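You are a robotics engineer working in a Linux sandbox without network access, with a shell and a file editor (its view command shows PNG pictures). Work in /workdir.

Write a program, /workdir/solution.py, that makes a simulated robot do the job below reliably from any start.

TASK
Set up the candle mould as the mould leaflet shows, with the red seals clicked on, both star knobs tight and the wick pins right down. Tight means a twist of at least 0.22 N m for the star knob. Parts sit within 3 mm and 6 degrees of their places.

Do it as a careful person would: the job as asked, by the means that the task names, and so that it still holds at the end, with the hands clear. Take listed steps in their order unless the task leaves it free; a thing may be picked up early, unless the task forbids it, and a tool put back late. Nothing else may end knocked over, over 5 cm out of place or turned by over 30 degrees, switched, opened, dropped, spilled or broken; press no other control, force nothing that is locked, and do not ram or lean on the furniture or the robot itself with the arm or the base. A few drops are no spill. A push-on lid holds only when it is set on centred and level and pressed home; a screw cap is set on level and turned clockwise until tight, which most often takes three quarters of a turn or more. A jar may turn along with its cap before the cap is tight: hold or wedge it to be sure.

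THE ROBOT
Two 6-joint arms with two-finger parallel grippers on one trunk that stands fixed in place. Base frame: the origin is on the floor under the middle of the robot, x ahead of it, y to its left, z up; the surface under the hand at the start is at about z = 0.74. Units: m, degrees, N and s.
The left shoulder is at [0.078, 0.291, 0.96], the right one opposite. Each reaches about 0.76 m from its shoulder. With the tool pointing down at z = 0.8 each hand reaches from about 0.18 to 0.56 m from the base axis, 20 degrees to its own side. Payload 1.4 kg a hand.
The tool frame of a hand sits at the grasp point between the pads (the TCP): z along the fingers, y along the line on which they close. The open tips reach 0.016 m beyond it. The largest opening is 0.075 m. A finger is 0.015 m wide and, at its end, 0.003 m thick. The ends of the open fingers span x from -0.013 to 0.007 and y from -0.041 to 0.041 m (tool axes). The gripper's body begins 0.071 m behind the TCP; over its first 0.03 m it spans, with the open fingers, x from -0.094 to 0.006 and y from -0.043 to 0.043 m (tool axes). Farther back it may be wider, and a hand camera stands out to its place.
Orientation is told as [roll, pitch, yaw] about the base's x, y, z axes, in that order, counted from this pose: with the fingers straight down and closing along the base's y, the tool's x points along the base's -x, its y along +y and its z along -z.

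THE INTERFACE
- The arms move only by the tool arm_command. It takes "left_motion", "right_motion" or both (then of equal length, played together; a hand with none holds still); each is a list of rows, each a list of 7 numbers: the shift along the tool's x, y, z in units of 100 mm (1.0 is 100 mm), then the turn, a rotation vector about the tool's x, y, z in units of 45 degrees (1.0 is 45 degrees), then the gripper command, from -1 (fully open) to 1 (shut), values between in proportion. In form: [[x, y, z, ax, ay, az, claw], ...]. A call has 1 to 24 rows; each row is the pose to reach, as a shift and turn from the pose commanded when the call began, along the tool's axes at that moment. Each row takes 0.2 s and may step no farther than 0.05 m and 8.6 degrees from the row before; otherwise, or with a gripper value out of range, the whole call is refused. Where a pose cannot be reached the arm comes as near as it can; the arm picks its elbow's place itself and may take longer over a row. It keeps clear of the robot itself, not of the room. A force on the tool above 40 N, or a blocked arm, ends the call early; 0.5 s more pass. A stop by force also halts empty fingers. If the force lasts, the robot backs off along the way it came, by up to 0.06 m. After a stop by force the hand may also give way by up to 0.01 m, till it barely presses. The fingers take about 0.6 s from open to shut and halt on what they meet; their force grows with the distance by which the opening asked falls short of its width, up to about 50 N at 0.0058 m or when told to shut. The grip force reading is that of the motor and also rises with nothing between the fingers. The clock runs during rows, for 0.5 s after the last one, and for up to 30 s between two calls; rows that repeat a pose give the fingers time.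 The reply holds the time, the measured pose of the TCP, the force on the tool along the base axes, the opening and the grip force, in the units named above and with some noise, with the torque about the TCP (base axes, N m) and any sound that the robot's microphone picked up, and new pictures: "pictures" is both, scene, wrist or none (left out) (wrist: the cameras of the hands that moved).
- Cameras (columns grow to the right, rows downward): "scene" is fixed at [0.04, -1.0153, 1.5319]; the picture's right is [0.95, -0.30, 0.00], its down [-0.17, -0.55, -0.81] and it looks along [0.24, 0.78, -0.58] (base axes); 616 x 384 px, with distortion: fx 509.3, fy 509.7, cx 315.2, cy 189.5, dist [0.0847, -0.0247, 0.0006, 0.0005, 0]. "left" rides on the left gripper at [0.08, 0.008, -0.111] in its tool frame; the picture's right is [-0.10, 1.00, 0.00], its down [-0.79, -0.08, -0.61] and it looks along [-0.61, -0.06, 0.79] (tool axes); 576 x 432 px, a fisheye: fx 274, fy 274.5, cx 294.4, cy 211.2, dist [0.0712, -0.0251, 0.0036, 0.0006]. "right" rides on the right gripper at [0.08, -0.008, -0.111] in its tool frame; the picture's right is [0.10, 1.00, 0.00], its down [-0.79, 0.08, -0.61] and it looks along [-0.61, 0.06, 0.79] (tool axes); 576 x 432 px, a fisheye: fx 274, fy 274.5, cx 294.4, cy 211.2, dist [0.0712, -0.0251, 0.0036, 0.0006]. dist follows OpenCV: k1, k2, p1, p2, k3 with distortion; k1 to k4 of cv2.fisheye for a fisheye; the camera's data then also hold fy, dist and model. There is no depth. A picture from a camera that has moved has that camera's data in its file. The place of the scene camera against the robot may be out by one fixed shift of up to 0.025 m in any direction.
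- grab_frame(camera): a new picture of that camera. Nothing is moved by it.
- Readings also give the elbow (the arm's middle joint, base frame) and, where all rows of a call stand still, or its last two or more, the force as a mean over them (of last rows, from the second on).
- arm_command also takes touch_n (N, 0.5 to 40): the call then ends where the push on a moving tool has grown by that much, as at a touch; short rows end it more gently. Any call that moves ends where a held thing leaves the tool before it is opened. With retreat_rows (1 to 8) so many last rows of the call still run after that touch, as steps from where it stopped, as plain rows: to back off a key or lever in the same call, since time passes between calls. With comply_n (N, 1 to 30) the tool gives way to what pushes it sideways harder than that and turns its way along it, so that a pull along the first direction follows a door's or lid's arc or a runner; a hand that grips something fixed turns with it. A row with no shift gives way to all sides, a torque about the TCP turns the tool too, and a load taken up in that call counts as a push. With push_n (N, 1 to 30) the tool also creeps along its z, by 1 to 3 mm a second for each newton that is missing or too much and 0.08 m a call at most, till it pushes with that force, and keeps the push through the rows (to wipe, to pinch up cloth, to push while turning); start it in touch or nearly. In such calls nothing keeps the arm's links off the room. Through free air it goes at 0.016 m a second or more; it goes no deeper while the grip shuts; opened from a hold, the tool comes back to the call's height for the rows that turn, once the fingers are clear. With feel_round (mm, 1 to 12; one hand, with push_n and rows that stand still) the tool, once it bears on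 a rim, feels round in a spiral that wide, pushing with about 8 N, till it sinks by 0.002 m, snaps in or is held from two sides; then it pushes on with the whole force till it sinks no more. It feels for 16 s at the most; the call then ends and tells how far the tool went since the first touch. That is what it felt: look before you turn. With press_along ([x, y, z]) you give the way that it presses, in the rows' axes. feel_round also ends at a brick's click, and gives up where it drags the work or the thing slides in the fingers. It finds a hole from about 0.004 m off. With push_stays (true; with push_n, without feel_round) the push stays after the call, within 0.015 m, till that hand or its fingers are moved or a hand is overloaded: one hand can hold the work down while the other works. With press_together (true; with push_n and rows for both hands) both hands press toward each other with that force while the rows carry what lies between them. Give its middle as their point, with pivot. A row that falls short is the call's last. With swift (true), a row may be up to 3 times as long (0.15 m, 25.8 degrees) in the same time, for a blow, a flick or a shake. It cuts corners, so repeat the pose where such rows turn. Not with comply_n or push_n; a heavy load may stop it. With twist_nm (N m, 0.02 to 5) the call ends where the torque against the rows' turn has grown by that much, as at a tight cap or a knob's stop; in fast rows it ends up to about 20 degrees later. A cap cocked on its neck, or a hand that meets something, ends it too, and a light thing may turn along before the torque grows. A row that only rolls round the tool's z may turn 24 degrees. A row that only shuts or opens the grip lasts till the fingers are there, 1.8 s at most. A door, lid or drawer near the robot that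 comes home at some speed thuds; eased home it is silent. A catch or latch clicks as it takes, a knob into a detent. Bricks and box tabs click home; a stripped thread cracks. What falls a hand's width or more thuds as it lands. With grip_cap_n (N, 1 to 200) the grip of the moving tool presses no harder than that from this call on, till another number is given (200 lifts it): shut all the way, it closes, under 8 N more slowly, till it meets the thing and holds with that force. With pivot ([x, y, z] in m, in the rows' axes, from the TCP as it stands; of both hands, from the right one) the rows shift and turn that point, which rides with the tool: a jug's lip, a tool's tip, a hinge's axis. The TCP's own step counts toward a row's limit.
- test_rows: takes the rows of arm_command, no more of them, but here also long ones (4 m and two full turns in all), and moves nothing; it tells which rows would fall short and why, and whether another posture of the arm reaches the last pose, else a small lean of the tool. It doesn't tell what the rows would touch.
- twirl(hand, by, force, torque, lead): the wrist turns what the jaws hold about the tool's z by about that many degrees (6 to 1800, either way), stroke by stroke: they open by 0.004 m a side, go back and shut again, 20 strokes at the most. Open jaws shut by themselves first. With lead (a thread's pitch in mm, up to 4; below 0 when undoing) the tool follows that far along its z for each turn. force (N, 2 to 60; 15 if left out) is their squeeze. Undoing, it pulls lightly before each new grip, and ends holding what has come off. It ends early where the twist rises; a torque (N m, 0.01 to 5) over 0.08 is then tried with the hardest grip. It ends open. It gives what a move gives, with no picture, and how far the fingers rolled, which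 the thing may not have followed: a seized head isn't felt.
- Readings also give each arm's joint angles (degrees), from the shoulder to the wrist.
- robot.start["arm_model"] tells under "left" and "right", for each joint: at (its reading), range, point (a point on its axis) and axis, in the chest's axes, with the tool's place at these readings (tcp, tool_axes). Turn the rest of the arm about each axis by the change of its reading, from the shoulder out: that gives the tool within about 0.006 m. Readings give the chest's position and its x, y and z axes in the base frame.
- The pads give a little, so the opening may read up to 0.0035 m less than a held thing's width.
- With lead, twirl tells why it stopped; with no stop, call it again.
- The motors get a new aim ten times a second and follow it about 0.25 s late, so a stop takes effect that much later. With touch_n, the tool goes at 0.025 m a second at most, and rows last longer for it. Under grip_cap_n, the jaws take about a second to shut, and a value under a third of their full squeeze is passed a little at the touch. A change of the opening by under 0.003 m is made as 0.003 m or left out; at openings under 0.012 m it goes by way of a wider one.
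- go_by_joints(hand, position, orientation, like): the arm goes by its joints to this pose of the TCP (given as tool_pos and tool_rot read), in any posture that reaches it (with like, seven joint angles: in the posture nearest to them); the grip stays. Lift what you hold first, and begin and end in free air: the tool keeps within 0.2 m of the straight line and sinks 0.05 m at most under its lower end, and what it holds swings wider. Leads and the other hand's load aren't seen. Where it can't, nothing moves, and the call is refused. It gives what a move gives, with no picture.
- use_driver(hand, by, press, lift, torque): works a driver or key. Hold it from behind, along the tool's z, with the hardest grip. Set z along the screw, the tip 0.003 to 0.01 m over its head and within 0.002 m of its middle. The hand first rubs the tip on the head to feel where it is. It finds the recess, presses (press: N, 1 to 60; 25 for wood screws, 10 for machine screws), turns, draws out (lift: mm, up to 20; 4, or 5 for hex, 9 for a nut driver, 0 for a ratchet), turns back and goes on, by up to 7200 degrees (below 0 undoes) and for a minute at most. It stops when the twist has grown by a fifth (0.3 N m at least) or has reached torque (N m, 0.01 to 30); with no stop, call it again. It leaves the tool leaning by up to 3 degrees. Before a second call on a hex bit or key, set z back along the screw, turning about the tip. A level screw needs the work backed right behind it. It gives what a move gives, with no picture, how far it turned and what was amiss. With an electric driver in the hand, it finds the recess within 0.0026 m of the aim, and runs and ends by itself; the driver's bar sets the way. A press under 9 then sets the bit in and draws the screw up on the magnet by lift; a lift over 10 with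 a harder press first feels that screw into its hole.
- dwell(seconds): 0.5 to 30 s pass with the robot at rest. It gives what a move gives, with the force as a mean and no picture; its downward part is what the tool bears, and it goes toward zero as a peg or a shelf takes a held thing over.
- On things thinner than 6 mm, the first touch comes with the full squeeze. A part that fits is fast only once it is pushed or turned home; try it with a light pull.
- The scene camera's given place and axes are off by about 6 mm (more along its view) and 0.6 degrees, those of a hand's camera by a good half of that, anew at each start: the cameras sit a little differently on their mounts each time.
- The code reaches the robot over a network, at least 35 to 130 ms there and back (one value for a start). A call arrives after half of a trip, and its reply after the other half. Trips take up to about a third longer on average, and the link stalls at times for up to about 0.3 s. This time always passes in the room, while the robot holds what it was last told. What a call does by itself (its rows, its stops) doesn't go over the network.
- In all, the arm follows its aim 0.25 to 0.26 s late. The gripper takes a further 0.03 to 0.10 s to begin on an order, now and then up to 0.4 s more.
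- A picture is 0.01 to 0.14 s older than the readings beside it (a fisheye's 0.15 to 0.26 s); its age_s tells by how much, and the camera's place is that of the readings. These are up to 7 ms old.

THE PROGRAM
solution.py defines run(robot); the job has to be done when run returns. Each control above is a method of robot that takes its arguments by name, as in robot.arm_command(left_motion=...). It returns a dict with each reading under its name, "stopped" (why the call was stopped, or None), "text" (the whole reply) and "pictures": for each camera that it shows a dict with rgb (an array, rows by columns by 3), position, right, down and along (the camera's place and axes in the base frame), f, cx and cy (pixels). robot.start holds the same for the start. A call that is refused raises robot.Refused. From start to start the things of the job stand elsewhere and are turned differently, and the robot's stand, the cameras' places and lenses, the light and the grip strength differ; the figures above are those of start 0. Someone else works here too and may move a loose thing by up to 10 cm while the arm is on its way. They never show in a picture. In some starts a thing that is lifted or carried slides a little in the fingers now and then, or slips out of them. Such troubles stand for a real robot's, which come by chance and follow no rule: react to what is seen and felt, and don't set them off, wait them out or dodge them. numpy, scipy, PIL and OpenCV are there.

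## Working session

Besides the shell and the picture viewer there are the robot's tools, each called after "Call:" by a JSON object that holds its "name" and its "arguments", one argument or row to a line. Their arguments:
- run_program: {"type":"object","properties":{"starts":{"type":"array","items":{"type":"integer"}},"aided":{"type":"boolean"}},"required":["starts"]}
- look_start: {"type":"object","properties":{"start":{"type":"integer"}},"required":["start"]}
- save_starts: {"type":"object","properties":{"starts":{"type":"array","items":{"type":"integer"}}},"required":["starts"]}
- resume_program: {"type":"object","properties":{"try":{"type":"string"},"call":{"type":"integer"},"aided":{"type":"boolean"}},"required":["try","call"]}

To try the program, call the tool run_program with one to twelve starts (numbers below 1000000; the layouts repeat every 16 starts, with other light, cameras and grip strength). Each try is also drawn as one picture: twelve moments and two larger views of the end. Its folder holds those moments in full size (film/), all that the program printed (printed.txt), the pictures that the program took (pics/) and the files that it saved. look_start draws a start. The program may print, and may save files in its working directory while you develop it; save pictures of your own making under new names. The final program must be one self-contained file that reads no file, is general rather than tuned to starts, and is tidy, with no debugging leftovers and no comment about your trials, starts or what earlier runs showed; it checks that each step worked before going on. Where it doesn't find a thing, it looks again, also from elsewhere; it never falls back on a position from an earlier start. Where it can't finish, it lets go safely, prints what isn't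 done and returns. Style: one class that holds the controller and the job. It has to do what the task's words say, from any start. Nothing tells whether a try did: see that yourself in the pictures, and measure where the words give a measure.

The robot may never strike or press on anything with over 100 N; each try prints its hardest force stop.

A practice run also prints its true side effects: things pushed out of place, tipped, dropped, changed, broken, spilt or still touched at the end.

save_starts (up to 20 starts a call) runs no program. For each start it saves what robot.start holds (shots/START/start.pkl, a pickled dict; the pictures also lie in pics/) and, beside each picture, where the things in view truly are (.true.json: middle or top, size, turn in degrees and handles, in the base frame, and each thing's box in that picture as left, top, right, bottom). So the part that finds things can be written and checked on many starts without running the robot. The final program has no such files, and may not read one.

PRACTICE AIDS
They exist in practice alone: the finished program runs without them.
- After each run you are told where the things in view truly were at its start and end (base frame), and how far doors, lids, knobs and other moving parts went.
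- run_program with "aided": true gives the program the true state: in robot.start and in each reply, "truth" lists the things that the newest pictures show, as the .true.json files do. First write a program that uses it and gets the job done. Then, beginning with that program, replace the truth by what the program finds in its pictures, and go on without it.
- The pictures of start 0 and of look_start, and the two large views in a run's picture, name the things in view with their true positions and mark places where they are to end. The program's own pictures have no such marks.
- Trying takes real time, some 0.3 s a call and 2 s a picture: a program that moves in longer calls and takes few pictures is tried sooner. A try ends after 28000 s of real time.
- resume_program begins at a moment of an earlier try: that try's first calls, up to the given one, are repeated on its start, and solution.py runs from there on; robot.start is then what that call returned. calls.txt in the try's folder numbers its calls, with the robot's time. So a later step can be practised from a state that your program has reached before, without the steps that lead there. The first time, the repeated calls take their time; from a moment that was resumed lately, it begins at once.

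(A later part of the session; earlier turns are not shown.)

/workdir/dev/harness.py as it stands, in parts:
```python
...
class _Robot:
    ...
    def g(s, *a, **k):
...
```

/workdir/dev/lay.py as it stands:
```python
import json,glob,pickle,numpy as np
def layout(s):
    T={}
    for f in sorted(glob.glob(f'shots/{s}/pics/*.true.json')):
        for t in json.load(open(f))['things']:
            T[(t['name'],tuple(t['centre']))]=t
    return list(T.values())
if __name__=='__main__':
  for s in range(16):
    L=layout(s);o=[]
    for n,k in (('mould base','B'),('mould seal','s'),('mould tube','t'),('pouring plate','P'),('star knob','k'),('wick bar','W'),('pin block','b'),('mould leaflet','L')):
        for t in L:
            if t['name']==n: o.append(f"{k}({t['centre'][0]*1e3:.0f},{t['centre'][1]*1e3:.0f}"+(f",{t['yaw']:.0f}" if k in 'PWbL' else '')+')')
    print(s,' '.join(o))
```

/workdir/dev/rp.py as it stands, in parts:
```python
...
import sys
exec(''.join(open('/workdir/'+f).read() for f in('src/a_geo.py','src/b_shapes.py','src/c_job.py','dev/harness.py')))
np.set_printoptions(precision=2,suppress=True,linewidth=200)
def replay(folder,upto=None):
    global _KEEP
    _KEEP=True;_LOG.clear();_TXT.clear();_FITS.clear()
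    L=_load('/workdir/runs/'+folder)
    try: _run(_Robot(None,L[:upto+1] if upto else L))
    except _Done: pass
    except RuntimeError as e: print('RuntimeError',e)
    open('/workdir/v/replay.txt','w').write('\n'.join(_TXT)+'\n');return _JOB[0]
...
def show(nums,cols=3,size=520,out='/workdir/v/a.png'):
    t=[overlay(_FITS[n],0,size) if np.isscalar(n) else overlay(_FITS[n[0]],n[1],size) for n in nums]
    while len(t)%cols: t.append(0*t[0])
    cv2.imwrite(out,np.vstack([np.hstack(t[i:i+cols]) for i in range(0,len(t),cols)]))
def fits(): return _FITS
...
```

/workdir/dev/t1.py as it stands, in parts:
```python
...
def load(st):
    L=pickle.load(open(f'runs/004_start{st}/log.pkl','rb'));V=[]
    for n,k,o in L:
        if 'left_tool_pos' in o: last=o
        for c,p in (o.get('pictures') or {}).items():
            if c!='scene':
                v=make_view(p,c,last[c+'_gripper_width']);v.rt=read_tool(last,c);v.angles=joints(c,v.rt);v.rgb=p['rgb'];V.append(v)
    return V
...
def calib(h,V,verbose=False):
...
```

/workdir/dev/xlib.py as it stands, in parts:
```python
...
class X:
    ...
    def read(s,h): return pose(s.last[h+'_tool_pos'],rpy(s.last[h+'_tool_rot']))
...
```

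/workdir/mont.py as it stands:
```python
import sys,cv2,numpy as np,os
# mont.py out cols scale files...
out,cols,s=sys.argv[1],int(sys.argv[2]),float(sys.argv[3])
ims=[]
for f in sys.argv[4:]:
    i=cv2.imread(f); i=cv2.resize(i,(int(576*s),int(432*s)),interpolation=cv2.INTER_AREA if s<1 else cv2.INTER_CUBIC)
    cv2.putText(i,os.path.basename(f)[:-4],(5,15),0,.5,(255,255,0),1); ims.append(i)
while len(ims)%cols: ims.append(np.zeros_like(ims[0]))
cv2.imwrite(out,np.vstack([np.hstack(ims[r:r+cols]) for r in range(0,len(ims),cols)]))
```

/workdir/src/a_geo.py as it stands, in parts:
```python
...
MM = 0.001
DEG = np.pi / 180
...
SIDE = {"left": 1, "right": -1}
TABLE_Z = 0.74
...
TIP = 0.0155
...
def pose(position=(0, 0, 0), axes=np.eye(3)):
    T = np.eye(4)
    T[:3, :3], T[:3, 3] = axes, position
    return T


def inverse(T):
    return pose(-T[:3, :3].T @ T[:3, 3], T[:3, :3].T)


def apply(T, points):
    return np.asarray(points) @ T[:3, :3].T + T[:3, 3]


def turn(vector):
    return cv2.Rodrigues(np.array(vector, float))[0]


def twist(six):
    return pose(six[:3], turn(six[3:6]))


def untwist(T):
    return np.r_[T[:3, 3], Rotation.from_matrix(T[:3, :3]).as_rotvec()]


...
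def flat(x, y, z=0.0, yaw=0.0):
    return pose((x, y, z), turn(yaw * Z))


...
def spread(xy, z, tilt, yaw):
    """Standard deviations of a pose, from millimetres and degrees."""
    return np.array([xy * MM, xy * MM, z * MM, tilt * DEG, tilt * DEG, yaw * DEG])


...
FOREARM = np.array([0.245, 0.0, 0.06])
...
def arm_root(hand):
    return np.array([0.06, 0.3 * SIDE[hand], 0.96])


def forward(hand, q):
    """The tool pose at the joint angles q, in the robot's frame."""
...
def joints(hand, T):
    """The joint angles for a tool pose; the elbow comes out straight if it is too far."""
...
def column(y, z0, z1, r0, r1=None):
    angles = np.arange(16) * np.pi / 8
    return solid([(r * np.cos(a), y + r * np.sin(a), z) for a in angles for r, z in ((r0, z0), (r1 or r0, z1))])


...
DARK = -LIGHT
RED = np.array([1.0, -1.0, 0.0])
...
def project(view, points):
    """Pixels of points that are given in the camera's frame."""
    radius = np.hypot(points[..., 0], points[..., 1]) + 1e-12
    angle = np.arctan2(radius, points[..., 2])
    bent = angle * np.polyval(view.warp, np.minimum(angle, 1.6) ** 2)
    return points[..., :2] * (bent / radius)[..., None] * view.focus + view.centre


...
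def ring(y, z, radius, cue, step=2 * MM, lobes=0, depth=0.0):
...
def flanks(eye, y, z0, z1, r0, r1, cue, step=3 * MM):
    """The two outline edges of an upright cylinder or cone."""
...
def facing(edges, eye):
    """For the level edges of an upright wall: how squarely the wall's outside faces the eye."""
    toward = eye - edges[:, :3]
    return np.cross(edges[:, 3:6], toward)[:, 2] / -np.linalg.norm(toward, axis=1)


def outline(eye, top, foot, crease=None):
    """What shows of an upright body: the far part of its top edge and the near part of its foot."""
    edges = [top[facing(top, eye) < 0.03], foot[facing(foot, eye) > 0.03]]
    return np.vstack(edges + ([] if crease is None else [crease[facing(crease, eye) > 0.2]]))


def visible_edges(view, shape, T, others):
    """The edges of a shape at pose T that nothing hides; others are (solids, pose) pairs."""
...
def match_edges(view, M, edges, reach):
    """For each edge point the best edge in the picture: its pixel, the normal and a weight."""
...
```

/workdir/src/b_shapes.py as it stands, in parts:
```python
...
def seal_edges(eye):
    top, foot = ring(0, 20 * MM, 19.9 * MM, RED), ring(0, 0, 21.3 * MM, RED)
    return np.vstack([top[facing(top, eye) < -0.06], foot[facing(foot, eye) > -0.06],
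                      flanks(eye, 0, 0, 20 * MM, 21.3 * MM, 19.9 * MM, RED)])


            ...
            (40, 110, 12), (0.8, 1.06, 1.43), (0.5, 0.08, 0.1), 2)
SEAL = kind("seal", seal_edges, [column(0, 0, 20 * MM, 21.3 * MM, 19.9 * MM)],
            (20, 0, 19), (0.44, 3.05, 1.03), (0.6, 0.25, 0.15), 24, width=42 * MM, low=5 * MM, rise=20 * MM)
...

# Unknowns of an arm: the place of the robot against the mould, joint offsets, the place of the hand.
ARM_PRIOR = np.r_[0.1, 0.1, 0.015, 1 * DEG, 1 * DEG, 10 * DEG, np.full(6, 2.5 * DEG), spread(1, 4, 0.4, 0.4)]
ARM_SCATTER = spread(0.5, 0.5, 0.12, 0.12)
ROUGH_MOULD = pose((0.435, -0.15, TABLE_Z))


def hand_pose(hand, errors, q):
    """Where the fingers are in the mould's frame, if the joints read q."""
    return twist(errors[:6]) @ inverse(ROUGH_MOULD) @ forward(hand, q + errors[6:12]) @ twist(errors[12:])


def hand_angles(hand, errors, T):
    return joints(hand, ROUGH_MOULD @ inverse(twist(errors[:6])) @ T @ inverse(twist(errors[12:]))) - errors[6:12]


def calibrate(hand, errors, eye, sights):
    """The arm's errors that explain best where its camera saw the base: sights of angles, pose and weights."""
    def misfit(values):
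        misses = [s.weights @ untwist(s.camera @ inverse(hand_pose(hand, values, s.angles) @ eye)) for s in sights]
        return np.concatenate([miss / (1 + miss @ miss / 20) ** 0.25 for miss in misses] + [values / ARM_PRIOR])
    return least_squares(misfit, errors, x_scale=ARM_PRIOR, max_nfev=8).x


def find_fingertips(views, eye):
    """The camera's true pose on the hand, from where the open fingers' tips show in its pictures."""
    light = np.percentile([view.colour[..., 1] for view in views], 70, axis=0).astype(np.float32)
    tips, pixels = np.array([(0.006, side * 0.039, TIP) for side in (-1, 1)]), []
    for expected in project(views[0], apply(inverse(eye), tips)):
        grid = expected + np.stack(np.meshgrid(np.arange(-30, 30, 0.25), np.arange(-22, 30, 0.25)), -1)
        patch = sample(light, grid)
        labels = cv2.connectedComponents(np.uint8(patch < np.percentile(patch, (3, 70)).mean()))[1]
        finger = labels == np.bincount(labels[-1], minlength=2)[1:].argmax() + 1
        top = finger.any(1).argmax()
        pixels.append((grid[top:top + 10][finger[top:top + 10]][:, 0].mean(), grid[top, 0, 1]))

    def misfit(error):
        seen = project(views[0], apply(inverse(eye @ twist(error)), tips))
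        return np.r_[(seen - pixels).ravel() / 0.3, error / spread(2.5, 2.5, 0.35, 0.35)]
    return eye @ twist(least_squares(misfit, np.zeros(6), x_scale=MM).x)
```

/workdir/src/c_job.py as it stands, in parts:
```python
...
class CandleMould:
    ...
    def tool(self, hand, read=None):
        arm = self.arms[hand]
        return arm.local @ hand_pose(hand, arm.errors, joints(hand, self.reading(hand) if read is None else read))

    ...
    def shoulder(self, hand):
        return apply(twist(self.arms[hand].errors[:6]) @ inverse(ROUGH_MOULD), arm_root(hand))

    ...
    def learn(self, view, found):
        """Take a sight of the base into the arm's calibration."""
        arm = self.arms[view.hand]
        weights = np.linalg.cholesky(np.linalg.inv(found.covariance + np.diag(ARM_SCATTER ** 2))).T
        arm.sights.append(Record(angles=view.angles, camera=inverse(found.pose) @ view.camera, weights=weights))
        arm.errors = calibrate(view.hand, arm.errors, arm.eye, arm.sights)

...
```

```bash
cd /workdir; cut -c1-200 runs/005_start0/log.txt | grep -v "^#.* r arm_c[0-9]* \[" | tail -82
```

```text
#41 100s l arm_c4P  [-37.5 34.6 211.7] [26 -2 -6]  F [-3 2 -1] [-0.02 0.01 -0.01] w74.9 0N  left joints allow a turn about the tool's z of: [20.0, -50.0]
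   fit mould base v[41] s0.89/506 b-0.1 [1.5 0.1 -0.6][-0.3 -0.3 0.2] d [1.5 0.1 -0.6] [-0.3 -0.3 0.2]
   fit pin block v[8, 12, 10, 6, 4, 27] s0.70/570 b0.2 [80.7 -194.4 0.3][-0.2 -0.6 27.4] d [2.7 -0.4 0.3] [-0.1 -0.6 0.4]
   fit pin block v[8, 6, 27, 12, 10, 4] s0.43/452 b1.4 [215.7 -134.9 -0.2][-0.1 -0.3 6.1] d [-0.3 3.1 -0.2] [-0.0 -0.3 0.1]
   fit pin block v[8, 6, 12, 10, 27, 4] s0.42/470 b1.3 [220.7 -175.1 -1.4][-0.1 -0.3 5.0] d [0.7 4.9 -1.4] [-0.1 -0.3 -1.0]
   fit tube v[27, 6, 8, 25, 20, 4] s0.82/970 b0.1 [105.8 -30.4 0.6][0.4 -0.1 -98.5] d [-0.2 -0.4 0.6] [0.2 -0.3 -8.5]
   fit tube v[27, 29, 25, 6, 20, 41] s0.88/965 b0.2 [104.7 62.5 -0.2][0.2 -0.1 -84.8] d [0.7 0.5 -0.2] [0.1 -0.2 5.2]
   fit tube v[18, 25, 41, 16, 39, 4] s0.05/387 b-0.1 [-283.3 -52.3 1.0][0.0 -0.0 -90.0] d [-1.3 -0.3 1.0] [0.0 -0.0 0.0]
   fit tube v[18, 16, 25, 41, 4, 39] s0.05/330 b0.2 [-282.3 -92.1 0.2][0.0 -0.0 -90.0] d [-0.3 -0.1 0.2] [-0.0 -0.0 -0.0]
   fit seal v[29, 27, 25, 33, 31, 20] s0.93/308 b0.3 [39.6 183.2 1.2][0.0 0.1 -90.0] d [1.6 1.2 1.2] [0.1 0.0 -0.0]
   fit seal v[25, 29, 27, 20, 39, 33] s0.94/253 b0.1 [-58.5 150.7 0.0][0.1 0.0 -90.0] d [-0.5 0.7 0.0] [0.1 -0.0 -0.0]
   fit pouring plate v[25, 39, 29, 41, 27, 20] s0.90/957 b-0.2 [-165.6 140.2 -0.3][-0.2 -0.4 10.9] d [0.4 0.2 -0.3] [-0.2 -0.4 -1.1]
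   fit pouring plate v[25, 39, 41, 27, 20, 29] s0.26/1285 b0.1 [-155.3 88.1 0.9][-0.2 -0.3 10.6] d [0.7 0.1 0.9] [-0.2 -0.3 -1.4]
   fit pouring plate v[25, 39, 29, 37, 33, 27] s0.37/775 b0.1 [-174.2 187.4 -0.7][0.1 -0.1 10.3] d [-0.2 -4.6 -0.7] [0.1 -0.1 1.3]
   fit star knob v[8, 12, 4, 10, 6, 27] s0.84/454 b0.1 [-3.9 -179.9 0.1][-0.1 -0.0 -90.0] d [0.1 0.1 0.1] [-0.0 0.0 20.0]
   fit star knob v[8, 12, 4, 10, 6, 27] s0.84/456 b0.1 [-3.9 -179.9 0.1][-0.1 -0.0 -89.6] d [0.1 0.1 0.1] [-0.0 0.0 0.4]
   fit star knob v[8, 12, 4, 10, 6, 27] s0.84/455 b0.1 [-3.9 -179.9 0.1][-0.0 -0.0 -89.3] d [0.1 0.1 0.1] [-0.0 0.0 -19.3]
   fit star knob v[12, 10, 8, 14, 4, 16] s0.77/467 b0.0 [-27.7 -301.0 -1.2][-0.1 0.0 -114.0] d [0.3 1.0 -1.2] [-0.0 0.1 -4.0]
   fit star knob v[12, 10, 8, 14, 4, 16] s0.76/470 b0.0 [-27.9 -301.0 -0.9][-0.1 0.1 -111.7] d [0.1 1.0 -0.9] [0.0 0.1 -21.7]
   fit star knob v[12, 10, 8, 14, 4, 16] s0.76/468 b0.1 [-27.8 -301.0 -0.9][-0.1 0.0 -55.2] d [0.2 1.0 -0.9] [-0.0 0.1 14.8]
   fit star knob v[14, 10, 12, 16, 8, 4] s0.25/193 b-0.0 [-140.0 -446.3 1.1][0.0 -0.0 -104.2] d [0.0 -0.3 1.1] [-0.0 -0.0 5.8]
   fit star knob v[14, 10, 12, 16, 8, 4] s0.27/196 b-0.3 [-141.1 -445.3 0.3][-0.0 0.0 -86.3] d [-1.1 0.7 0.3] [-0.0 0.0 3.7]
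   fit star knob v[14, 10, 12, 16, 8, 4] s0.25/193 b0.1 [-140.3 -445.2 0.5][-0.0 -0.0 -76.7] d [-0.3 0.8 0.5] [-0.0 -0.0 -6.7]
   fit star knob v[10, 12, 14, 8, 4, 6] s0.24/267 b-0.2 [109.0 -445.6 -0.2][-0.0 0.0 -108.6] d [1.0 0.4 -0.2] [0.0 0.0 1.4]
   fit star knob v[10, 12, 14, 8, 4, 6] s0.20/270 b0.0 [108.9 -444.9 1.7][-0.0 0.0 -95.4] d [0.9 1.1 1.7] [0.0 0.0 -5.4]
   fit star knob v[10, 12, 14, 8, 4, 6] s0.27/262 b0.0 [110.4 -445.4 0.5][-0.0 0.1 -62.9] d [2.4 0.6 0.5] [0.0 0.1 7.1]
   fit wick bar v[4, 18, 25, 41, 8, 20] s0.86/1089 b0.1 [-115.8 -105.0 -0.1][0.1 -0.1 -20.6] d [0.2 1.0 -0.1] [0.1 -0.1 0.4]
   fit wick bar v[25, 4, 41, 27, 20, 18] s0.49/1299 b0.3 [-100.6 -63.7 1.5][-0.1 0.1 -20.6] d [-0.6 0.3 1.5] [-0.1 0.1 0.4]
   fit wick bar v[4, 18, 8, 16, 12, 41] s0.52/718 b0.1 [-131.7 -147.0 0.7][-0.1 0.1 -20.6] d [0.3 -1.0 0.7] [-0.1 0.1 0.4]
   fit wick pin v[8, 12, 10, 6, 4, 27] s0.76/504 b0.3 [91.0 -216.1 5.1][-0.4 -0.8 27.4] d [-0.4 -0.9 -1.3] [-0.1 -0.2 -0.0]
   fit wick pin v[8, 12, 6, 10, 4, 27] s0.79/500 b0.3 [69.7 -173.4 5.3][0.4 0.6 27.5] d [-0.1 0.1 -0.8] [0.3 1.3 0.2]
   part mould base [0.0 0.0 0.0][0.0 0.0 0.0]
   part pin block [80.7 -194.4 0.3][-0.2 -0.6 27.4]
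   part tube [104.7 62.5 -0.2][0.2 -0.1 -84.8]
   part tube [105.8 -30.4 0.6][0.4 -0.1 -98.5]
   part seal [-58.5 150.7 0.0][0.1 0.0 -90.0]
   part seal [39.6 183.2 1.2][0.0 0.1 -90.0]
   part pouring plate [-165.6 140.2 -0.3][-0.2 -0.4 10.9]
   part star knob [-3.9 -179.9 0.1][-0.0 -0.0 -89.3]
   part star knob [-27.7 -301.0 -1.2][-0.1 0.0 -114.0]
   part wick bar [-115.8 -105.0 -0.1][0.1 -0.1 -20.6]
   arm left 7 [0.3 0.6 -1.4 4.3 1.1 0.3] [0.5 0.2 -6.8] [2.9 -0.8 1.1][-0.0 0.1 0.1]
   arm right 9 [-0.3 0.8 -1.7 4.6 0.5 1.8] [-0.3 0.4 -4.9] [-0.8 2.3 5.2][-0.1 0.1 0.1]
>> fit_seal 0.03
>> take seal
>> plan seal
   plan left cost 8 tilt 180
#42 113s l arm_c2  [-36.9 37.0 210.2] [26 -2 -5]  F [3 -3 1] [0.00 0.04 -0.02] w60.2 0N  left joints allow a turn about the tool's z of: [20.0, -50.0]
#43 115s l arm_c9  [-60.4 148.7 170.0] [60 0 1]  F [3 0 1] [-0.01 -0.02 0.00] w60.2 0N  left joints allow a turn about the tool's z of: [220.0, -20.0]
#44 117s l arm_c4P  [-60.5 148.8 170.0] [60 0 1]  F [1 -1 -1] [0.01 0.03 -0.01] w60.2 0N  left joints allow a turn about the tool's z of: [220.0, -20.0]
   fit seal v[44] s0.90/79 b0.2 [-56.3 148.4 -0.2][0.1 -0.1 60.0] d [2.3 -2.3 -0.2] [0.0 -0.0 0.0]
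#45 118s l arm_c6  [-58.6 146.7 52.3] [60 -0 -1]  F [1 -1 1] [0.01 0.02 -0.01] w60.2 0N  left joints allow a turn about the tool's z of: [220.0, -20.0]
#46 120s l arm_c4P  [-59.1 147.0 51.8] [60 -0 -0]  F [-0 0 1] [-0.04 0.00 -0.03] w60.2 0N  left joints allow a turn about the tool's z of: [220.0, -20.0]
   fit seal v[46, 44] s0.63/158 b0.2 [-55.0 147.4 -2.5][-0.0 -0.1 60.0] d [1.3 -1.0 -2.3] [-0.1 -0.0 -0.0]
#47 122s l arm_c5 {'touch_n': 10} [-55.8 145.4 19.2] [60 -0 0]  F [-0 -0 1] [0.02 0.01 -0.01] w60.2 0N  left joints allow a turn about the tool's z of: [220.0, -20.0]
#48 123s l arm_c4P  [-55.8 145.4 19.2] [60 -0 0]  F [-0 -0 1] [0.00 -0.01 -0.01] w60.2 0N  left joints allow a turn about the tool's z of: [220.0, -20.0]
#49 125s l arm_c2  [-55.3 145.2 19.2] [60 -0 0]  F [-2 1 1] [0.04 -0.04 0.01] w35.5 46N  left joints allow a turn about the tool's z of: [220.0, -20.0]
!! take the fingers missed the seal
!! fit_seal the fingers missed the seal
Traceback (most recent call last):
  File "solution.py", line 1047, in run
    try: _run(_Robot(robot, _load('/workdir/runs/' + REPLAY[0])[:REPLAY[1] + 1] if REPLAY else ()))
         ~~~~^^^^^^^^^^^^^^^^^^^^^^^^^^^^^^^^^^^^^^^^^^^^^^^^^^^^^^^^^^^^^^^^^^^^^^^^^^^^^^^^^^^^^^
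  File "solution.py", line 972, in run
    CandleMould(robot).run()
    ~~~~~~~~~~~~~~~~~~~~~~^^
  File "solution.py", line 964, in run
    self.fit_seal(y)
    ~~~~~~~~~~~~~^^^
  File "solution.py", line 1034, in g
    try: r = f(s, *a, **k)
             ~^^^^^^^^^^^^
  File "solution.py", line 942, in fit_seal
    hand = self.take(self.next_part(SEAL), goal)
  File "solution.py", line 1034, in g
    try: r = f(s, *a, **k)
             ~^^^^^^^^^^^^
  File "solution.py", line 906, in take
    raise RuntimeError(f"the fingers missed the {shape.name}")
RuntimeError: the fingers missed the seal

cpu 17.145054169999998
```

```bash
cd /workdir; python3 - <<'E'
import sys;sys.path.insert(0,'dev')
from rp import *
import rp
j=replay('005_start0');n=len(fits());show([(n-2,0),(n-1,0),(n-1,1)])
E
grep "fit.* mould base" v/replay.txt | cut -c1-110
```

```text
RuntimeError the fingers missed the seal
   fit0 mould base v[4] s0.97/428 b0.0 [6.8 82.5 8.1][1.9 -2.6 1.6] d [-1.2 -3.5 8.1] [1.9 -2.6 1.6]
   fit1 mould base v[6] s0.93/422 b0.1 [6.7 5.9 -0.2][0.1 0.3 0.1] d [0.7 -2.1 -0.2] [0.1 0.3 0.1]
   fit2 mould base v[8] s0.96/399 b0.1 [3.2 4.1 2.1][0.3 -0.1 0.1] d [1.2 0.1 2.1] [0.3 -0.1 0.1]
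   fit3 mould base v[10] s0.94/295 b-0.0 [2.1 -2.9 -1.4][-0.5 0.1 0.2] d [2.1 -2.9 -1.4] [-0.5 0.1 0.2]
   fit4 mould base v[12] s0.93/312 b-0.0 [-0.5 -1.1 -0.1][-0.0 -0.2 -0.1] d [-0.5 -1.1 -0.1] [-0.0 -0.2 -0.1]
   fit5 mould base v[14] s0.86/497 b0.1 [-0.6 -0.2 -0.2][0.3 -0.0 0.2] d [-0.6 -0.2 -0.2] [0.3 -0.0 0.2]
   fit6 mould base v[16] s0.88/368 b0.1 [1.2 2.5 -1.2][0.4 -0.4 0.3] d [1.2 2.5 -1.2] [0.4 -0.4 0.3]
   fit7 mould base v[18] s0.89/473 b-0.0 [0.9 0.1 -0.2][-0.1 -0.1 0.0] d [0.9 0.1 -0.2] [-0.1 -0.1 0.0]
   fit8 mould base v[20] s0.96/437 b-0.0 [0.9 1.4 -0.1][-0.2 -0.4 -0.3] d [0.9 1.4 -0.1] [-0.2 -0.4 -0.3]
   fit9 mould base v[25] s0.59/490 b-0.6 [3.2 48.1 3.4][-2.2 0.1 0.1] d [-2.8 14.1 3.4] [-2.2 0.1 0.1]
   fit10 mould base v[27] s0.93/294 b-0.0 [-4.0 50.0 5.8][-3.2 -0.3 -0.5] d [0.0 6.0 5.8] [-3.2 -0.3 -0.5]
   fit11 mould base v[29] s0.94/340 b-0.1 [3.5 3.6 -0.2][-0.2 -0.3 0.0] d [-0.5 -2.4 -0.2] [-0.2 -0.3 0.0]
   fit12 mould base v[31] s0.95/387 b0.1 [-4.0 1.2 -1.4][-0.1 0.2 0.1] d [0.0 -0.8 -1.4] [-0.1 0.2 0.1]
   fit13 mould base v[33] s0.87/468 b-0.3 [0.6 1.8 2.5][0.2 0.7 0.3] d [0.6 1.8 2.5] [0.2 0.7 0.3]
   fit14 mould base v[35] s0.84/84 b0.0 [-0.0 -0.2 -3.6][0.1 -0.1 0.2] d [-0.0 -0.2 -3.6] [0.1 -0.1 0.2]
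   fit15 mould base v[37] s0.91/253 b0.1 [-0.9 1.6 -5.2][-0.3 -0.1 0.1] d [-0.9 1.6 -5.2] [-0.3 -0.1 0.1]
   fit16 mould base v[39] s0.88/469 b-0.1 [0.4 0.7 -1.4][0.1 0.0 0.1] d [0.4 0.7 -1.4] [0.1 0.0 0.1]
   fit17 mould base v[41] s0.89/506 b-0.1 [1.5 0.1 -0.6][-0.3 -0.3 0.2] d [1.5 0.1 -0.6] [-0.3 -0.3 0.2]
```

View /workdir/v/a.png

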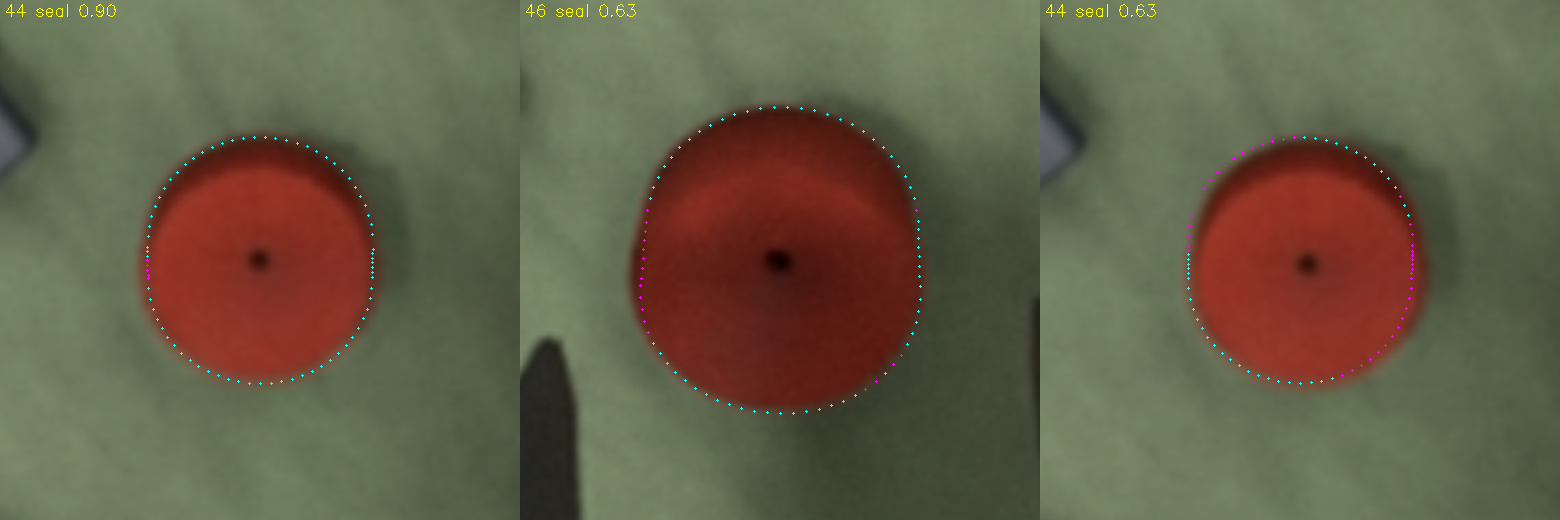

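```bash
cd /workdir; P=runs/005_start0/pics; python3 mont.py v/b.png 3 1 $P/044_left.png $P/046_left.png $P/048_left.png
```

```text
[ WARN:0@0.007] global loadsave.cpp:275 findDecoder imread_('runs/005_start0/pics/044_left.png'): can't open/read file: check file path/integrity
Traceback (most recent call last):
  File "/workdir/mont.py", line 6, in <module>
    i=cv2.imread(f); i=cv2.resize(i,(int(576*s),int(432*s)),interpolation=cv2.INTER_AREA if s<1 else cv2.INTER_CUBIC)
                       ~~~~~~~~~~^^^^^^^^^^^^^^^^^^^^^^^^^^^^^^^^^^^^^^^^^^^^^^^^^^^^^^^^^^^^^^^^^^^^^^^^^^^^^^^^^^^^
cv2.error: OpenCV(4.12.0) /io/opencv/modules/imgproc/src/resize.cpp:4208: error: (-215:Assertion failed) !ssize.empty() in function 'resize'
```

View /workdir/v/b.png

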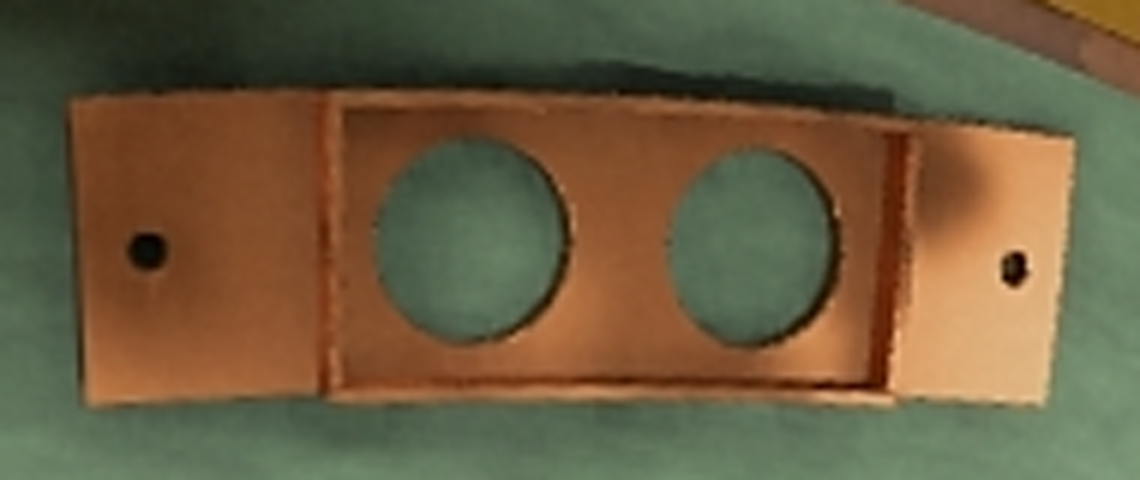

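```bash
cd /workdir; ls runs/005_start0/pics | tail -4; cat > dev/t6.py <<'E'
exec(open('dev/t1.py').read().split("if __name__")[0])
data=[]
for st in (0,4,7,9):
    VV=load(st)
    for h,V,prev in(('right',VV[2:20],None),('left',VV[25:43],None)):
        e,eye,S=calib(h,V);last=None;rows=[]
        for s in S:
            rows.append((s.angles,s.camera,s.f.covariance,np.sign(s.angles-last) if last is not None else np.zeros(6)));last=s.angles
        data.append((h,e,eye,rows))
pickle.dump(data,open('dev/t6.pkl','wb'))
E
python3 dev/t6.py >/dev/null
cat > dev/t7.py <<'E'
exec(open('src/a_geo.py').read()+open('src/b_shapes.py').read())
import pickle,sys
from scipy.optimize import minimize
np.set_printoptions(precision=2,suppress=True,linewidth=200)
data=pickle.load(open(sys.argv[1] if len(sys.argv)>1 else 'dev/t6.pkl','rb'))
def frames(h,q):
    s=SIDE[h];I=np.eye(3)
    A=[pose(arm_root(h),turn(-s*q[0]*Z)),pose(.02*X,turn(q[1]*Y)),pose(.264*Z,turn((q[2]-np.pi/2)*Y)),pose(FOREARM,turn((q[3]-np.pi/2)*Y)),pose(-.074*Z,turn(s*(q[4]-np.pi/2)*X)),pose((0,0,0),turn(s*q[5]*Z))]
    F=[];T=np.eye(4)
    for a in A: T=T@a;F.append(T)
    ax=[-s*Z,Y,Y,Y,s*X,s*Z]
    return F,[f[:3,:3]@a for f,a in zip(F,ax)]
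def torque(h,q):
    F,ax=frames(h,q);M=[(1,1.4,(0,0,.13)),(2,1.0,(.12,0,.05)),(3,.45,(.03,0,-.05)),(4,.4,(0,0,0)),(5,.6,(0,0,-.07)),(5,.1,(-.12,0,-.05))]
    return np.array([sum(np.cross(apply(F[l],c)-F[j][:3,3],-9.81*m*Z)@ax[j] for l,m,c in M if l>=j) for j in range(6)])
sets=[]
for h,e,eye,rows in data:
    G={};r=[];C=[];W=twist(e[:6])@inverse(ROUGH_MOULD);N=len(rows)
    def add(k,i,col,v): G.setdefault(k,{}).setdefault(col,np.zeros((N,6)))[i]+=v
    rot=lambda p,a:np.r_[np.cross(apply(W,p),W[:3,:3]@a),W[:3,:3]@a]*DEG
    tra=lambda a:np.r_[W[:3,:3]@a,0,0,0]*MM
    for i,(q,cam,cov,dr) in enumerate(rows):
        res=untwist(cam@inverse(hand_pose(h,e,q)@eye));F,ax=frames(h,q+e[6:12]);tq=torque(h,q);tool=forward(h,q+e[6:12])
        for j in range(6):
            J=rot(F[j][:3,3],ax[j]);res+=J*e[6+j]/DEG;add(f'off{j+1}',i,0,J)
            if j: add(f'sag{j+1}',i,0,J*tq[j])
            if j>2: add(f'sgn{j+1}',i,0,J*np.tanh(tq[j]/.05))
            add(f'dir{j+1}',i,0,J*dr[j]);add(f'iid{j+1}',i,i,J);add('gain',i,j,J*q[j])
            for k in(1,2,3): add(f'sin{k}',i,(j,0),J*np.sin(k*q[j]));add(f'sin{k}',i,(j,1),J*np.cos(k*q[j]))
            for k in range(3):
                if j<5: add('linkT',i,(j,k),tra(F[j][:3,k]));add('linkR',i,(j,k),rot(F[j][:3,3],F[j][:3,k]))
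        for k in range(3):
            add('handT',i,k,tra(tool[:3,k]));add('handR',i,k,rot(tool[:3,3],tool[:3,k]));res+=tra(tool[:3,k])*e[12+k]/MM+rot(tool[:3,3],tool[:3,k])*e[15+k]/DEG
            add('tcpR',i,k,rot(tool[:3,3],np.eye(3)[k]))
            add('rootT',i,k,tra(np.eye(3)[k]));add('rootR',i,k,rot(arm_root(h),np.eye(3)[k]))
            if k<2: res+=rot(apply(inverse(W),np.zeros(3)),np.eye(3)[k])*e[3+k]/DEG
        r.append(res);C.append(cov)
    from scipy.linalg import block_diag
    sc=np.tile([1e3]*3+[57.3]*3,N)
    K={k:(lambda A:A@A.T)(np.array([c.ravel()*sc for c in g.values()]).T) for k,g in G.items()};K['fit']=block_diag(*C)*np.outer(sc,sc)
    K['noiseT']=np.diag(np.tile([1.,1,1,0,0,0],N));K['noiseR']=np.diag(np.tile([0,0,0,1.,1,1],N))
    sets.append((np.ravel(r)*sc,K))
names=list(sets[0][1]);Ks=[np.array([K[n] for n in names]) for _,K in sets]
def f(x):
    v=np.exp(2*x);L=0;g=0
    for (r,_),K in zip(sets,Ks):
        S=np.tensordot(v,K,1);Si=np.linalg.inv(S);a=Si@r;L+=.5*r@a+.5*np.linalg.slogdet(S)[1];g=g+v*np.tensordot(K,Si-np.outer(a,a),2)
    return L,g
o=minimize(f,np.log([10 if n=='rootT' else 1 if n[:3] in('off','han','fit') else .1 for n in names]),jac=True,method='L-BFGS-B',bounds=[(-7,4)]*len(names))
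print(o.fun)
for i,n in enumerate(names):
    x=o.x.copy();x[i]=-9
    if f(x)[0]-o.fun>1: print(f'{n} {np.exp(o.x[i]):.3f} ({f(x)[0]-o.fun:.0f})',end='; ')
print()
v=np.exp(2*o.x)
E
python3 dev/t7.py
```

```text
063_left.json
063_left.png
066_left.json
066_left.png
-597.5094462670377
iid1 0.092 (587); sin2 0.054 (13); sag2 0.044 (14); dir2 0.036 (20); iid2 0.031 (21); off3 0.537 (13); off4 2.093 (337); sag4 0.385 (32); sgn4 0.095 (31); iid4 0.017 (2); off5 1.054 (396); sag5 1.149 (30); dir5 0.052 (20); iid5 0.037 (9); off6 1.893 (240); handT 2.493 (824); handR 0.221 (287); rootT 1.687 (41); rootR 0.469 (228); fit 0.857 (3497); noiseT 0.111 (2); 
```

```bash
cd /workdir; python3 - <<'E'
s=open('dev/t7.py').read()
s=s.replace("sets.append((np.ravel(r)*sc,K))","sets.append((np.ravel(r)*sc,K));GS.append({k:np.array([c.ravel()*sc for c in g.values()]).T for k,g in G.items()})").replace("sets=[]","sets=[];GS=[]")
s+='''
v0=dict(zip(names,v))
for k in names:
    if k[:3] in('sag','sgn','dir'): v0[k]=0
shared=['sag2','sag3','sag4','sag5','sag6','sgn4','sgn5','sgn6','dir1','dir2','dir3','dir4','dir5','dir6'];H=0;b=0
for (r,K),G in zip(sets,GS):
    Si=np.linalg.inv(sum(v0[n]*K[n] for n in names));A=np.hstack([G[k] for k in shared]);H=H+A.T@Si@A;b=b+A.T@Si@r
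c=np.linalg.inv(H);m=c@b
print('; '.join(f'{k} {x:.3f}+-{np.sqrt(y):.3f}' for k,x,y in zip(shared,m,np.diag(c))))
for (r,K),G in zip(sets,GS):
    a=np.linalg.solve(sum(x*K[n] for x,n in zip(v,names)),r);p=lambda k:v[names.index(k)]*G[k].T@a
    print(*[f'{k}{p(k)}' for k in('sag2','sag4','sag5','sgn4','handT')],p('iid1')[:10])
'''
open('dev/t7.py','w').write(s)
E
python3 dev/t7.py
```

```text
-597.5094462670377
iid1 0.092 (587); sin2 0.054 (13); sag2 0.044 (14); dir2 0.036 (20); iid2 0.031 (21); off3 0.537 (13); off4 2.093 (337); sag4 0.385 (32); sgn4 0.095 (31); iid4 0.017 (2); off5 1.054 (396); sag5 1.149 (30); dir5 0.052 (20); iid5 0.037 (9); off6 1.893 (240); handT 2.493 (824); handR 0.221 (287); rootT 1.687 (41); rootR 0.469 (228); fit 0.857 (3497); noiseT 0.111 (2); 
sag2 0.048+-0.007; sag3 -0.004+-0.028; sag4 0.373+-0.050; sag5 0.695+-0.311; sag6 8.578+-11.099; sgn4 0.099+-0.011; sgn5 0.041+-0.028; sgn6 -0.441+-0.589; dir1 -0.014+-0.009; dir2 -0.039+-0.005; dir3 -0.005+-0.005; dir4 -0.012+-0.005; dir5 -0.047+-0.007; dir6 -0.016+-0.006
sag2[0.03] sag4[0.41] sag5[0.78] sgn4[0.14] handT[-0.54  2.22  3.55] [ 0.1   0.14 -0.06  0.07 -0.18 -0.05  0.    0.03 -0.04 -0.09]
sag2[0.04] sag4[0.45] sag5[0.71] sgn4[0.05] handT[ 3.38 -1.26 -0.68] [ 0.11 -0.03 -0.15  0.11  0.04 -0.05 -0.15 -0.   -0.09  0.05]
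sag2[0.04] sag4[0.52] sag5[1.13] sgn4[0.07] handT[ 0.07  0.33 -2.21] [ 0.05  0.05 -0.13 -0.04  0.02 -0.04  0.01  0.04 -0.11 -0.02]
sag2[0.03] sag4[0.38] sag5[0.86] sgn4[0.] handT[ 0.17  3.9  -5.12] [ 0.05 -0.11  0.08  0.15 -0.12 -0.13  0.09  0.12 -0.14  0.1 ]
sag2[0.03] sag4[0.29] sag5[1.3] sgn4[-0.] handT[-1.61  0.74  0.58] [ 0.14 -0.1   0.03  0.03  0.07  0.12  0.09  0.1   0.01  0.15]
sag2[0.03] sag4[0.32] sag5[1.59] sgn4[0.01] handT[ 0.99  2.7  -3.75] [ 0.02 -0.15 -0.11  0.07 -0.09 -0.05  0.08 -0.12  0.05  0.07]
sag2[0.05] sag4[0.23] sag5[1.2] sgn4[0.01] handT[-0.68  0.63 -0.16] [ 0.08 -0.07  0.02 -0.07 -0.04 -0.13  0.1  -0.    0.03  0.17]
sag2[0.07] sag4[0.21] sag5[0.84] sgn4[0.02] handT[-3.33  1.93  5.02] [ 0.03  0.02 -0.01 -0.11  0.09  0.09 -0.07  0.02 -0.01  0.02]
```

```bash
cd /workdir; python3 - <<'E'
s=open('src/b_shapes.py').read()
a=s.index('# Unknowns of an arm');b=s.index('def calibrate(')
s=s[:a]+'''# Unknowns of an arm: the place of the robot against the mould, joint offsets, the place of the hand.
ARM_PRIOR = np.r_[0.1, 0.1, 0.015, 1 * DEG, 1 * DEG, 10 * DEG, np.array([1, 0.5, 0.8, 2.5, 1.5, 2.5]) * DEG,
                  spread(0.8, 1.5, 0.3, 0.3)]
ARM_SCATTER = spread(0.25, 0.3, 0.06, 0.06)
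JOINT_PLAY = 0.1 * DEG
JOINT_SOFTNESS = np.array([0, 0.045, 0.03, 0.37, 0.8, 0]) * DEG
ROUGH_MOULD = pose((0.435, -0.15, TABLE_Z))


def sag(hand, q):
    """How far the joints give under the arm's weight; the sums are masses times lever arms."""
    side, pitch = SIDE[hand], turn((q[1] + q[2] + q[3] - np.pi) * Y)
    gripper = turn(side * (q[4] - np.pi / 2) * X) @ turn(side * q[5] * Z) @ (-0.012, 0, -0.047)
    wrist = pitch[0] @ (gripper + (0.0135, 0, -0.104))
    elbow = wrist + turn((q[1] + q[2] - np.pi / 2) * Y)[0] @ (0.5, 0, 0.143)
    torque = 9.81 * np.array([0, elbow + 0.855 * np.sin(q[1]), elbow, wrist, -side * gripper[1] * pitch[0, 0], 0])
    return JOINT_SOFTNESS * torque + JOINT_PLAY * np.tanh(torque / 0.08)


def hand_pose(hand, errors, q):
    """Where the fingers are in the mould's frame, if the joints read q."""
    q = q + errors[6:12]
    return twist(errors[:6]) @ inverse(ROUGH_MOULD) @ forward(hand, q + sag(hand, q)) @ twist(errors[12:])


def hand_angles(hand, errors, T):
    q = joints(hand, ROUGH_MOULD @ inverse(twist(errors[:6])) @ T @ inverse(twist(errors[12:])))
    return q - sag(hand, q) - errors[6:12]


'''+s[b:]
s=s.replace("(0.006, side * 0.039, TIP)","(0.006, side * 0.0392, TIP)")
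s=s.replace('''    top, foot = ring(0, 20 * MM, 19.9 * MM, RED), ring(0, 0, 21.3 * MM, RED)
    return np.vstack([top[facing(top, eye) < -0.06], foot[facing(foot, eye) > -0.06],
                      flanks(eye, 0, 0, 20 * MM, 21.3 * MM, 19.9 * MM, RED)])''','''    return np.vstack([outline(eye, ring(0, 19.5 * MM, 20.6 * MM, RED), ring(0, 0, 21.2 * MM, RED)),
                      flanks(eye, 0, 0, 18 * MM, 21.2 * MM, 21.2 * MM, RED), ring(0, 9.5 * MM, 1.9 * MM, DARK, 0.8 * MM)])''')
s=s.replace("[column(0, 0, 20 * MM, 21.3 * MM, 19.9 * MM)]","[column(0, 0, 9 * MM, 21 * MM)]")
open('src/b_shapes.py','w').write(s)
s=open('src/c_job.py').read()
s=s.replace('''        weights = np.linalg.cholesky(np.linalg.inv(found.covariance + np.diag(ARM_SCATTER ** 2))).T
''','''        play = JOINT_PLAY * np.r_[np.cross(self.shoulder(view.hand), Z), Z]
        weights = np.linalg.cholesky(np.linalg.inv(found.covariance + np.diag(ARM_SCATTER ** 2) + np.outer(play, play))).T
''')
open('src/c_job.py','w').write(s)
E
cat > dev/dims.py <<'E'
# fit free dims of an edge model over logged fits (each view has its own pose, held by prior)
from rp import *
import rp
def dims(items,E,d0,sigma,solids=(),free=None,Rs=(3,2,1.5,1.5,1.5),blur=.15):
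    d=dict(d0);free=free or list(d0);X_={i:np.zeros(7) for i in range(len(items))}
    ev=lambda eye,dd:E(eye,Record(**{k:x*MM for k,x in dd.items()}))
    P=np.diag(1/np.r_[sigma,blur]**2)
    for R in Rs:
        Hs=np.eye(len(free))*.5;gs=np.array([d[k]-d0[k] for k in free])*.5;back=[];rr=[]
        for i,(v,T0,others) in enumerate(items):
            x=X_[i];T=T0@twist(x);eye=apply(inverse(T),v.camera[:3,3]);e=np.c_[ev(eye,d)];N=len(e)
            tag=Record(edges=lambda _:np.c_[e,np.arange(N)],solids=solids);ok=visible_edges(v,tag,T,others)[:,9].astype(int)
            if len(ok)<10: back.append(None);continue
            M=inverse(v.camera);q,n,w=match_edges(v,M@T,e[ok],R);sg=e[ok,6:].any(1)
            def res(x,dd):
                ee=ev(eye,dd)
                return ((project(v,apply(M@T0@twist(x),(ee if len(ee)==N else e)[ok,:3]))-q)*n).sum(1)+x[6]*sg
            r=res(x,d);A=np.array([(res(x+1e-6*s,d)-r)/1e-6 for s in np.eye(7)]).T;B=np.array([(res(x,{**d,k:d[k]+1e-4})-r)/1e-4 for k in free]).T
            w=w/(1+(4*r/R)**2)/.45;Ai=np.linalg.inv(A.T@(A*w[:,None])+P);AB=A.T@(B*w[:,None]);Ar=A.T@(w*r)+P@x
            Hs+=B.T@(B*w[:,None])-AB.T@Ai@AB;gs+=B.T@(w*r)-AB.T@Ai@Ar;back.append((Ai,AB,Ar));rr.append(np.median(abs(r)))
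        s=-np.linalg.solve(Hs,gs);d.update({k:d[k]+s[j] for j,k in enumerate(free)})
        for i,b in enumerate(back):
            if b: X_[i]=X_[i]-b[0]@(b[2]+b[1]@s)
    sd=np.sqrt(np.diag(np.linalg.inv(Hs)))
    print(len(items),'res',np.round(np.median(rr),3),' '.join(f'{k}={d[k]:.2f}({e:.2f})' for k,e in zip(free,sd)),'mean dz',np.round(np.mean([x[2] for x in X_.values()])*1e3,2),'blur',np.round(np.mean([x[6] for x in X_.values()]),2))
    return d
E
python3 - <<'E'
import sys;sys.path.insert(0,'dev')
from dims import *
j=replay('005_start0');n=len(fits())
print(*[l[:150] for l in open('v/replay.txt') if ' arm l' in l or ' arm r' in l or ' seal' in l and 'v[' in l or '  part' in l],sep='')
it=[(v,flat(*F.r.pose[:2,3]),F.others) for F in fits() if F.shape is SEAL for v in F.views]
def E(eye,d): return np.vstack([outline(eye,ring(0,d.zt,d.rt,RED),ring(0,d.zb,d.rb,RED)),flanks(eye,0,.002,.016,d.rs,d.rs,RED),ring(0,d.zh,d.rh,DARK,.0008)])
dims(it,E,dict(zt=19.5,rt=20.6,zb=0,rb=21.2,rs=21.2,zh=9.5,rh=1.9),spread(2,.5,.1,1))
E
```

```text
RuntimeError the fingers missed the seal
   fit25 seal v[29, 27, 25, 33, 31, 20] s0.77/362 b0.3 [39.3 182.6 -0.1][0.1 0.0 -86.3] d [1.3 0.6 -0.1] [0.1 -0.1 3.7]
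   fit26 seal v[25, 29, 27, 39, 20, 33] s0.89/288 b0.2 [-58.6 150.6 -1.1][0.0 0.0 -90.0] d [-0.6 0.6 -1.1] [0.0 -0.0 -0.0]
   part mould base [0.0 0.0 0.0][0.0 0.0 0.0]
   part pin block [79.9 -194.5 1.0][-0.1 -0.7 27.3]
   part tube [104.2 62.5 0.3][0.2 0.2 -99.4]
   part tube [105.2 -30.9 1.1][0.1 -0.1 -82.8]
   part seal [-58.6 150.6 -1.1][0.0 0.0 -90.0]
   part seal [39.3 182.6 -0.1][0.1 0.0 -86.3]
   part pouring plate [-164.9 140.1 1.5][-0.2 -0.5 10.6]
   part star knob [-28.2 -300.6 -0.1][-0.1 0.1 -54.6]
   part star knob [-4.2 -180.1 0.8][-0.1 0.0 -90.0]
   part wick bar [-115.6 -105.1 0.1][0.2 0.0 -20.6]
   arm left 8 [0.0 -0.5 -0.5 3.2 1.2 0.4] [-0.6 0.1 -1.0] [3.2 -0.8 0.5][-0.0 0.1 0.1]
   arm right 9 [-0.1 -0.2 -1.0 3.8 0.4 1.7] [-0.8 0.6 -0.4] [-0.4 2.3 4.6][-0.1 0.1 0.1]
   fit47 seal v[44] s1.00/93 b0.3 [-57.0 150.5 -1.4][0.1 -0.0 60.0] d [1.6 -0.1 -0.3] [0.1 0.0 0.0]
   fit48 seal v[46, 44] s0.96/184 b0.0 [-56.3 150.4 -3.5][0.0 -0.1 60.0] d [0.7 -0.1 -2.1] [-0.0 -0.0 0.0]

15 res 0.111 zt=18.46(0.65) rt=20.56(0.10) zb=0.61(0.76) rb=20.73(0.14) rs=20.72(0.11) zh=9.17(0.68) rh=1.68(0.08) mean dz -0.01 blur 0.0
```

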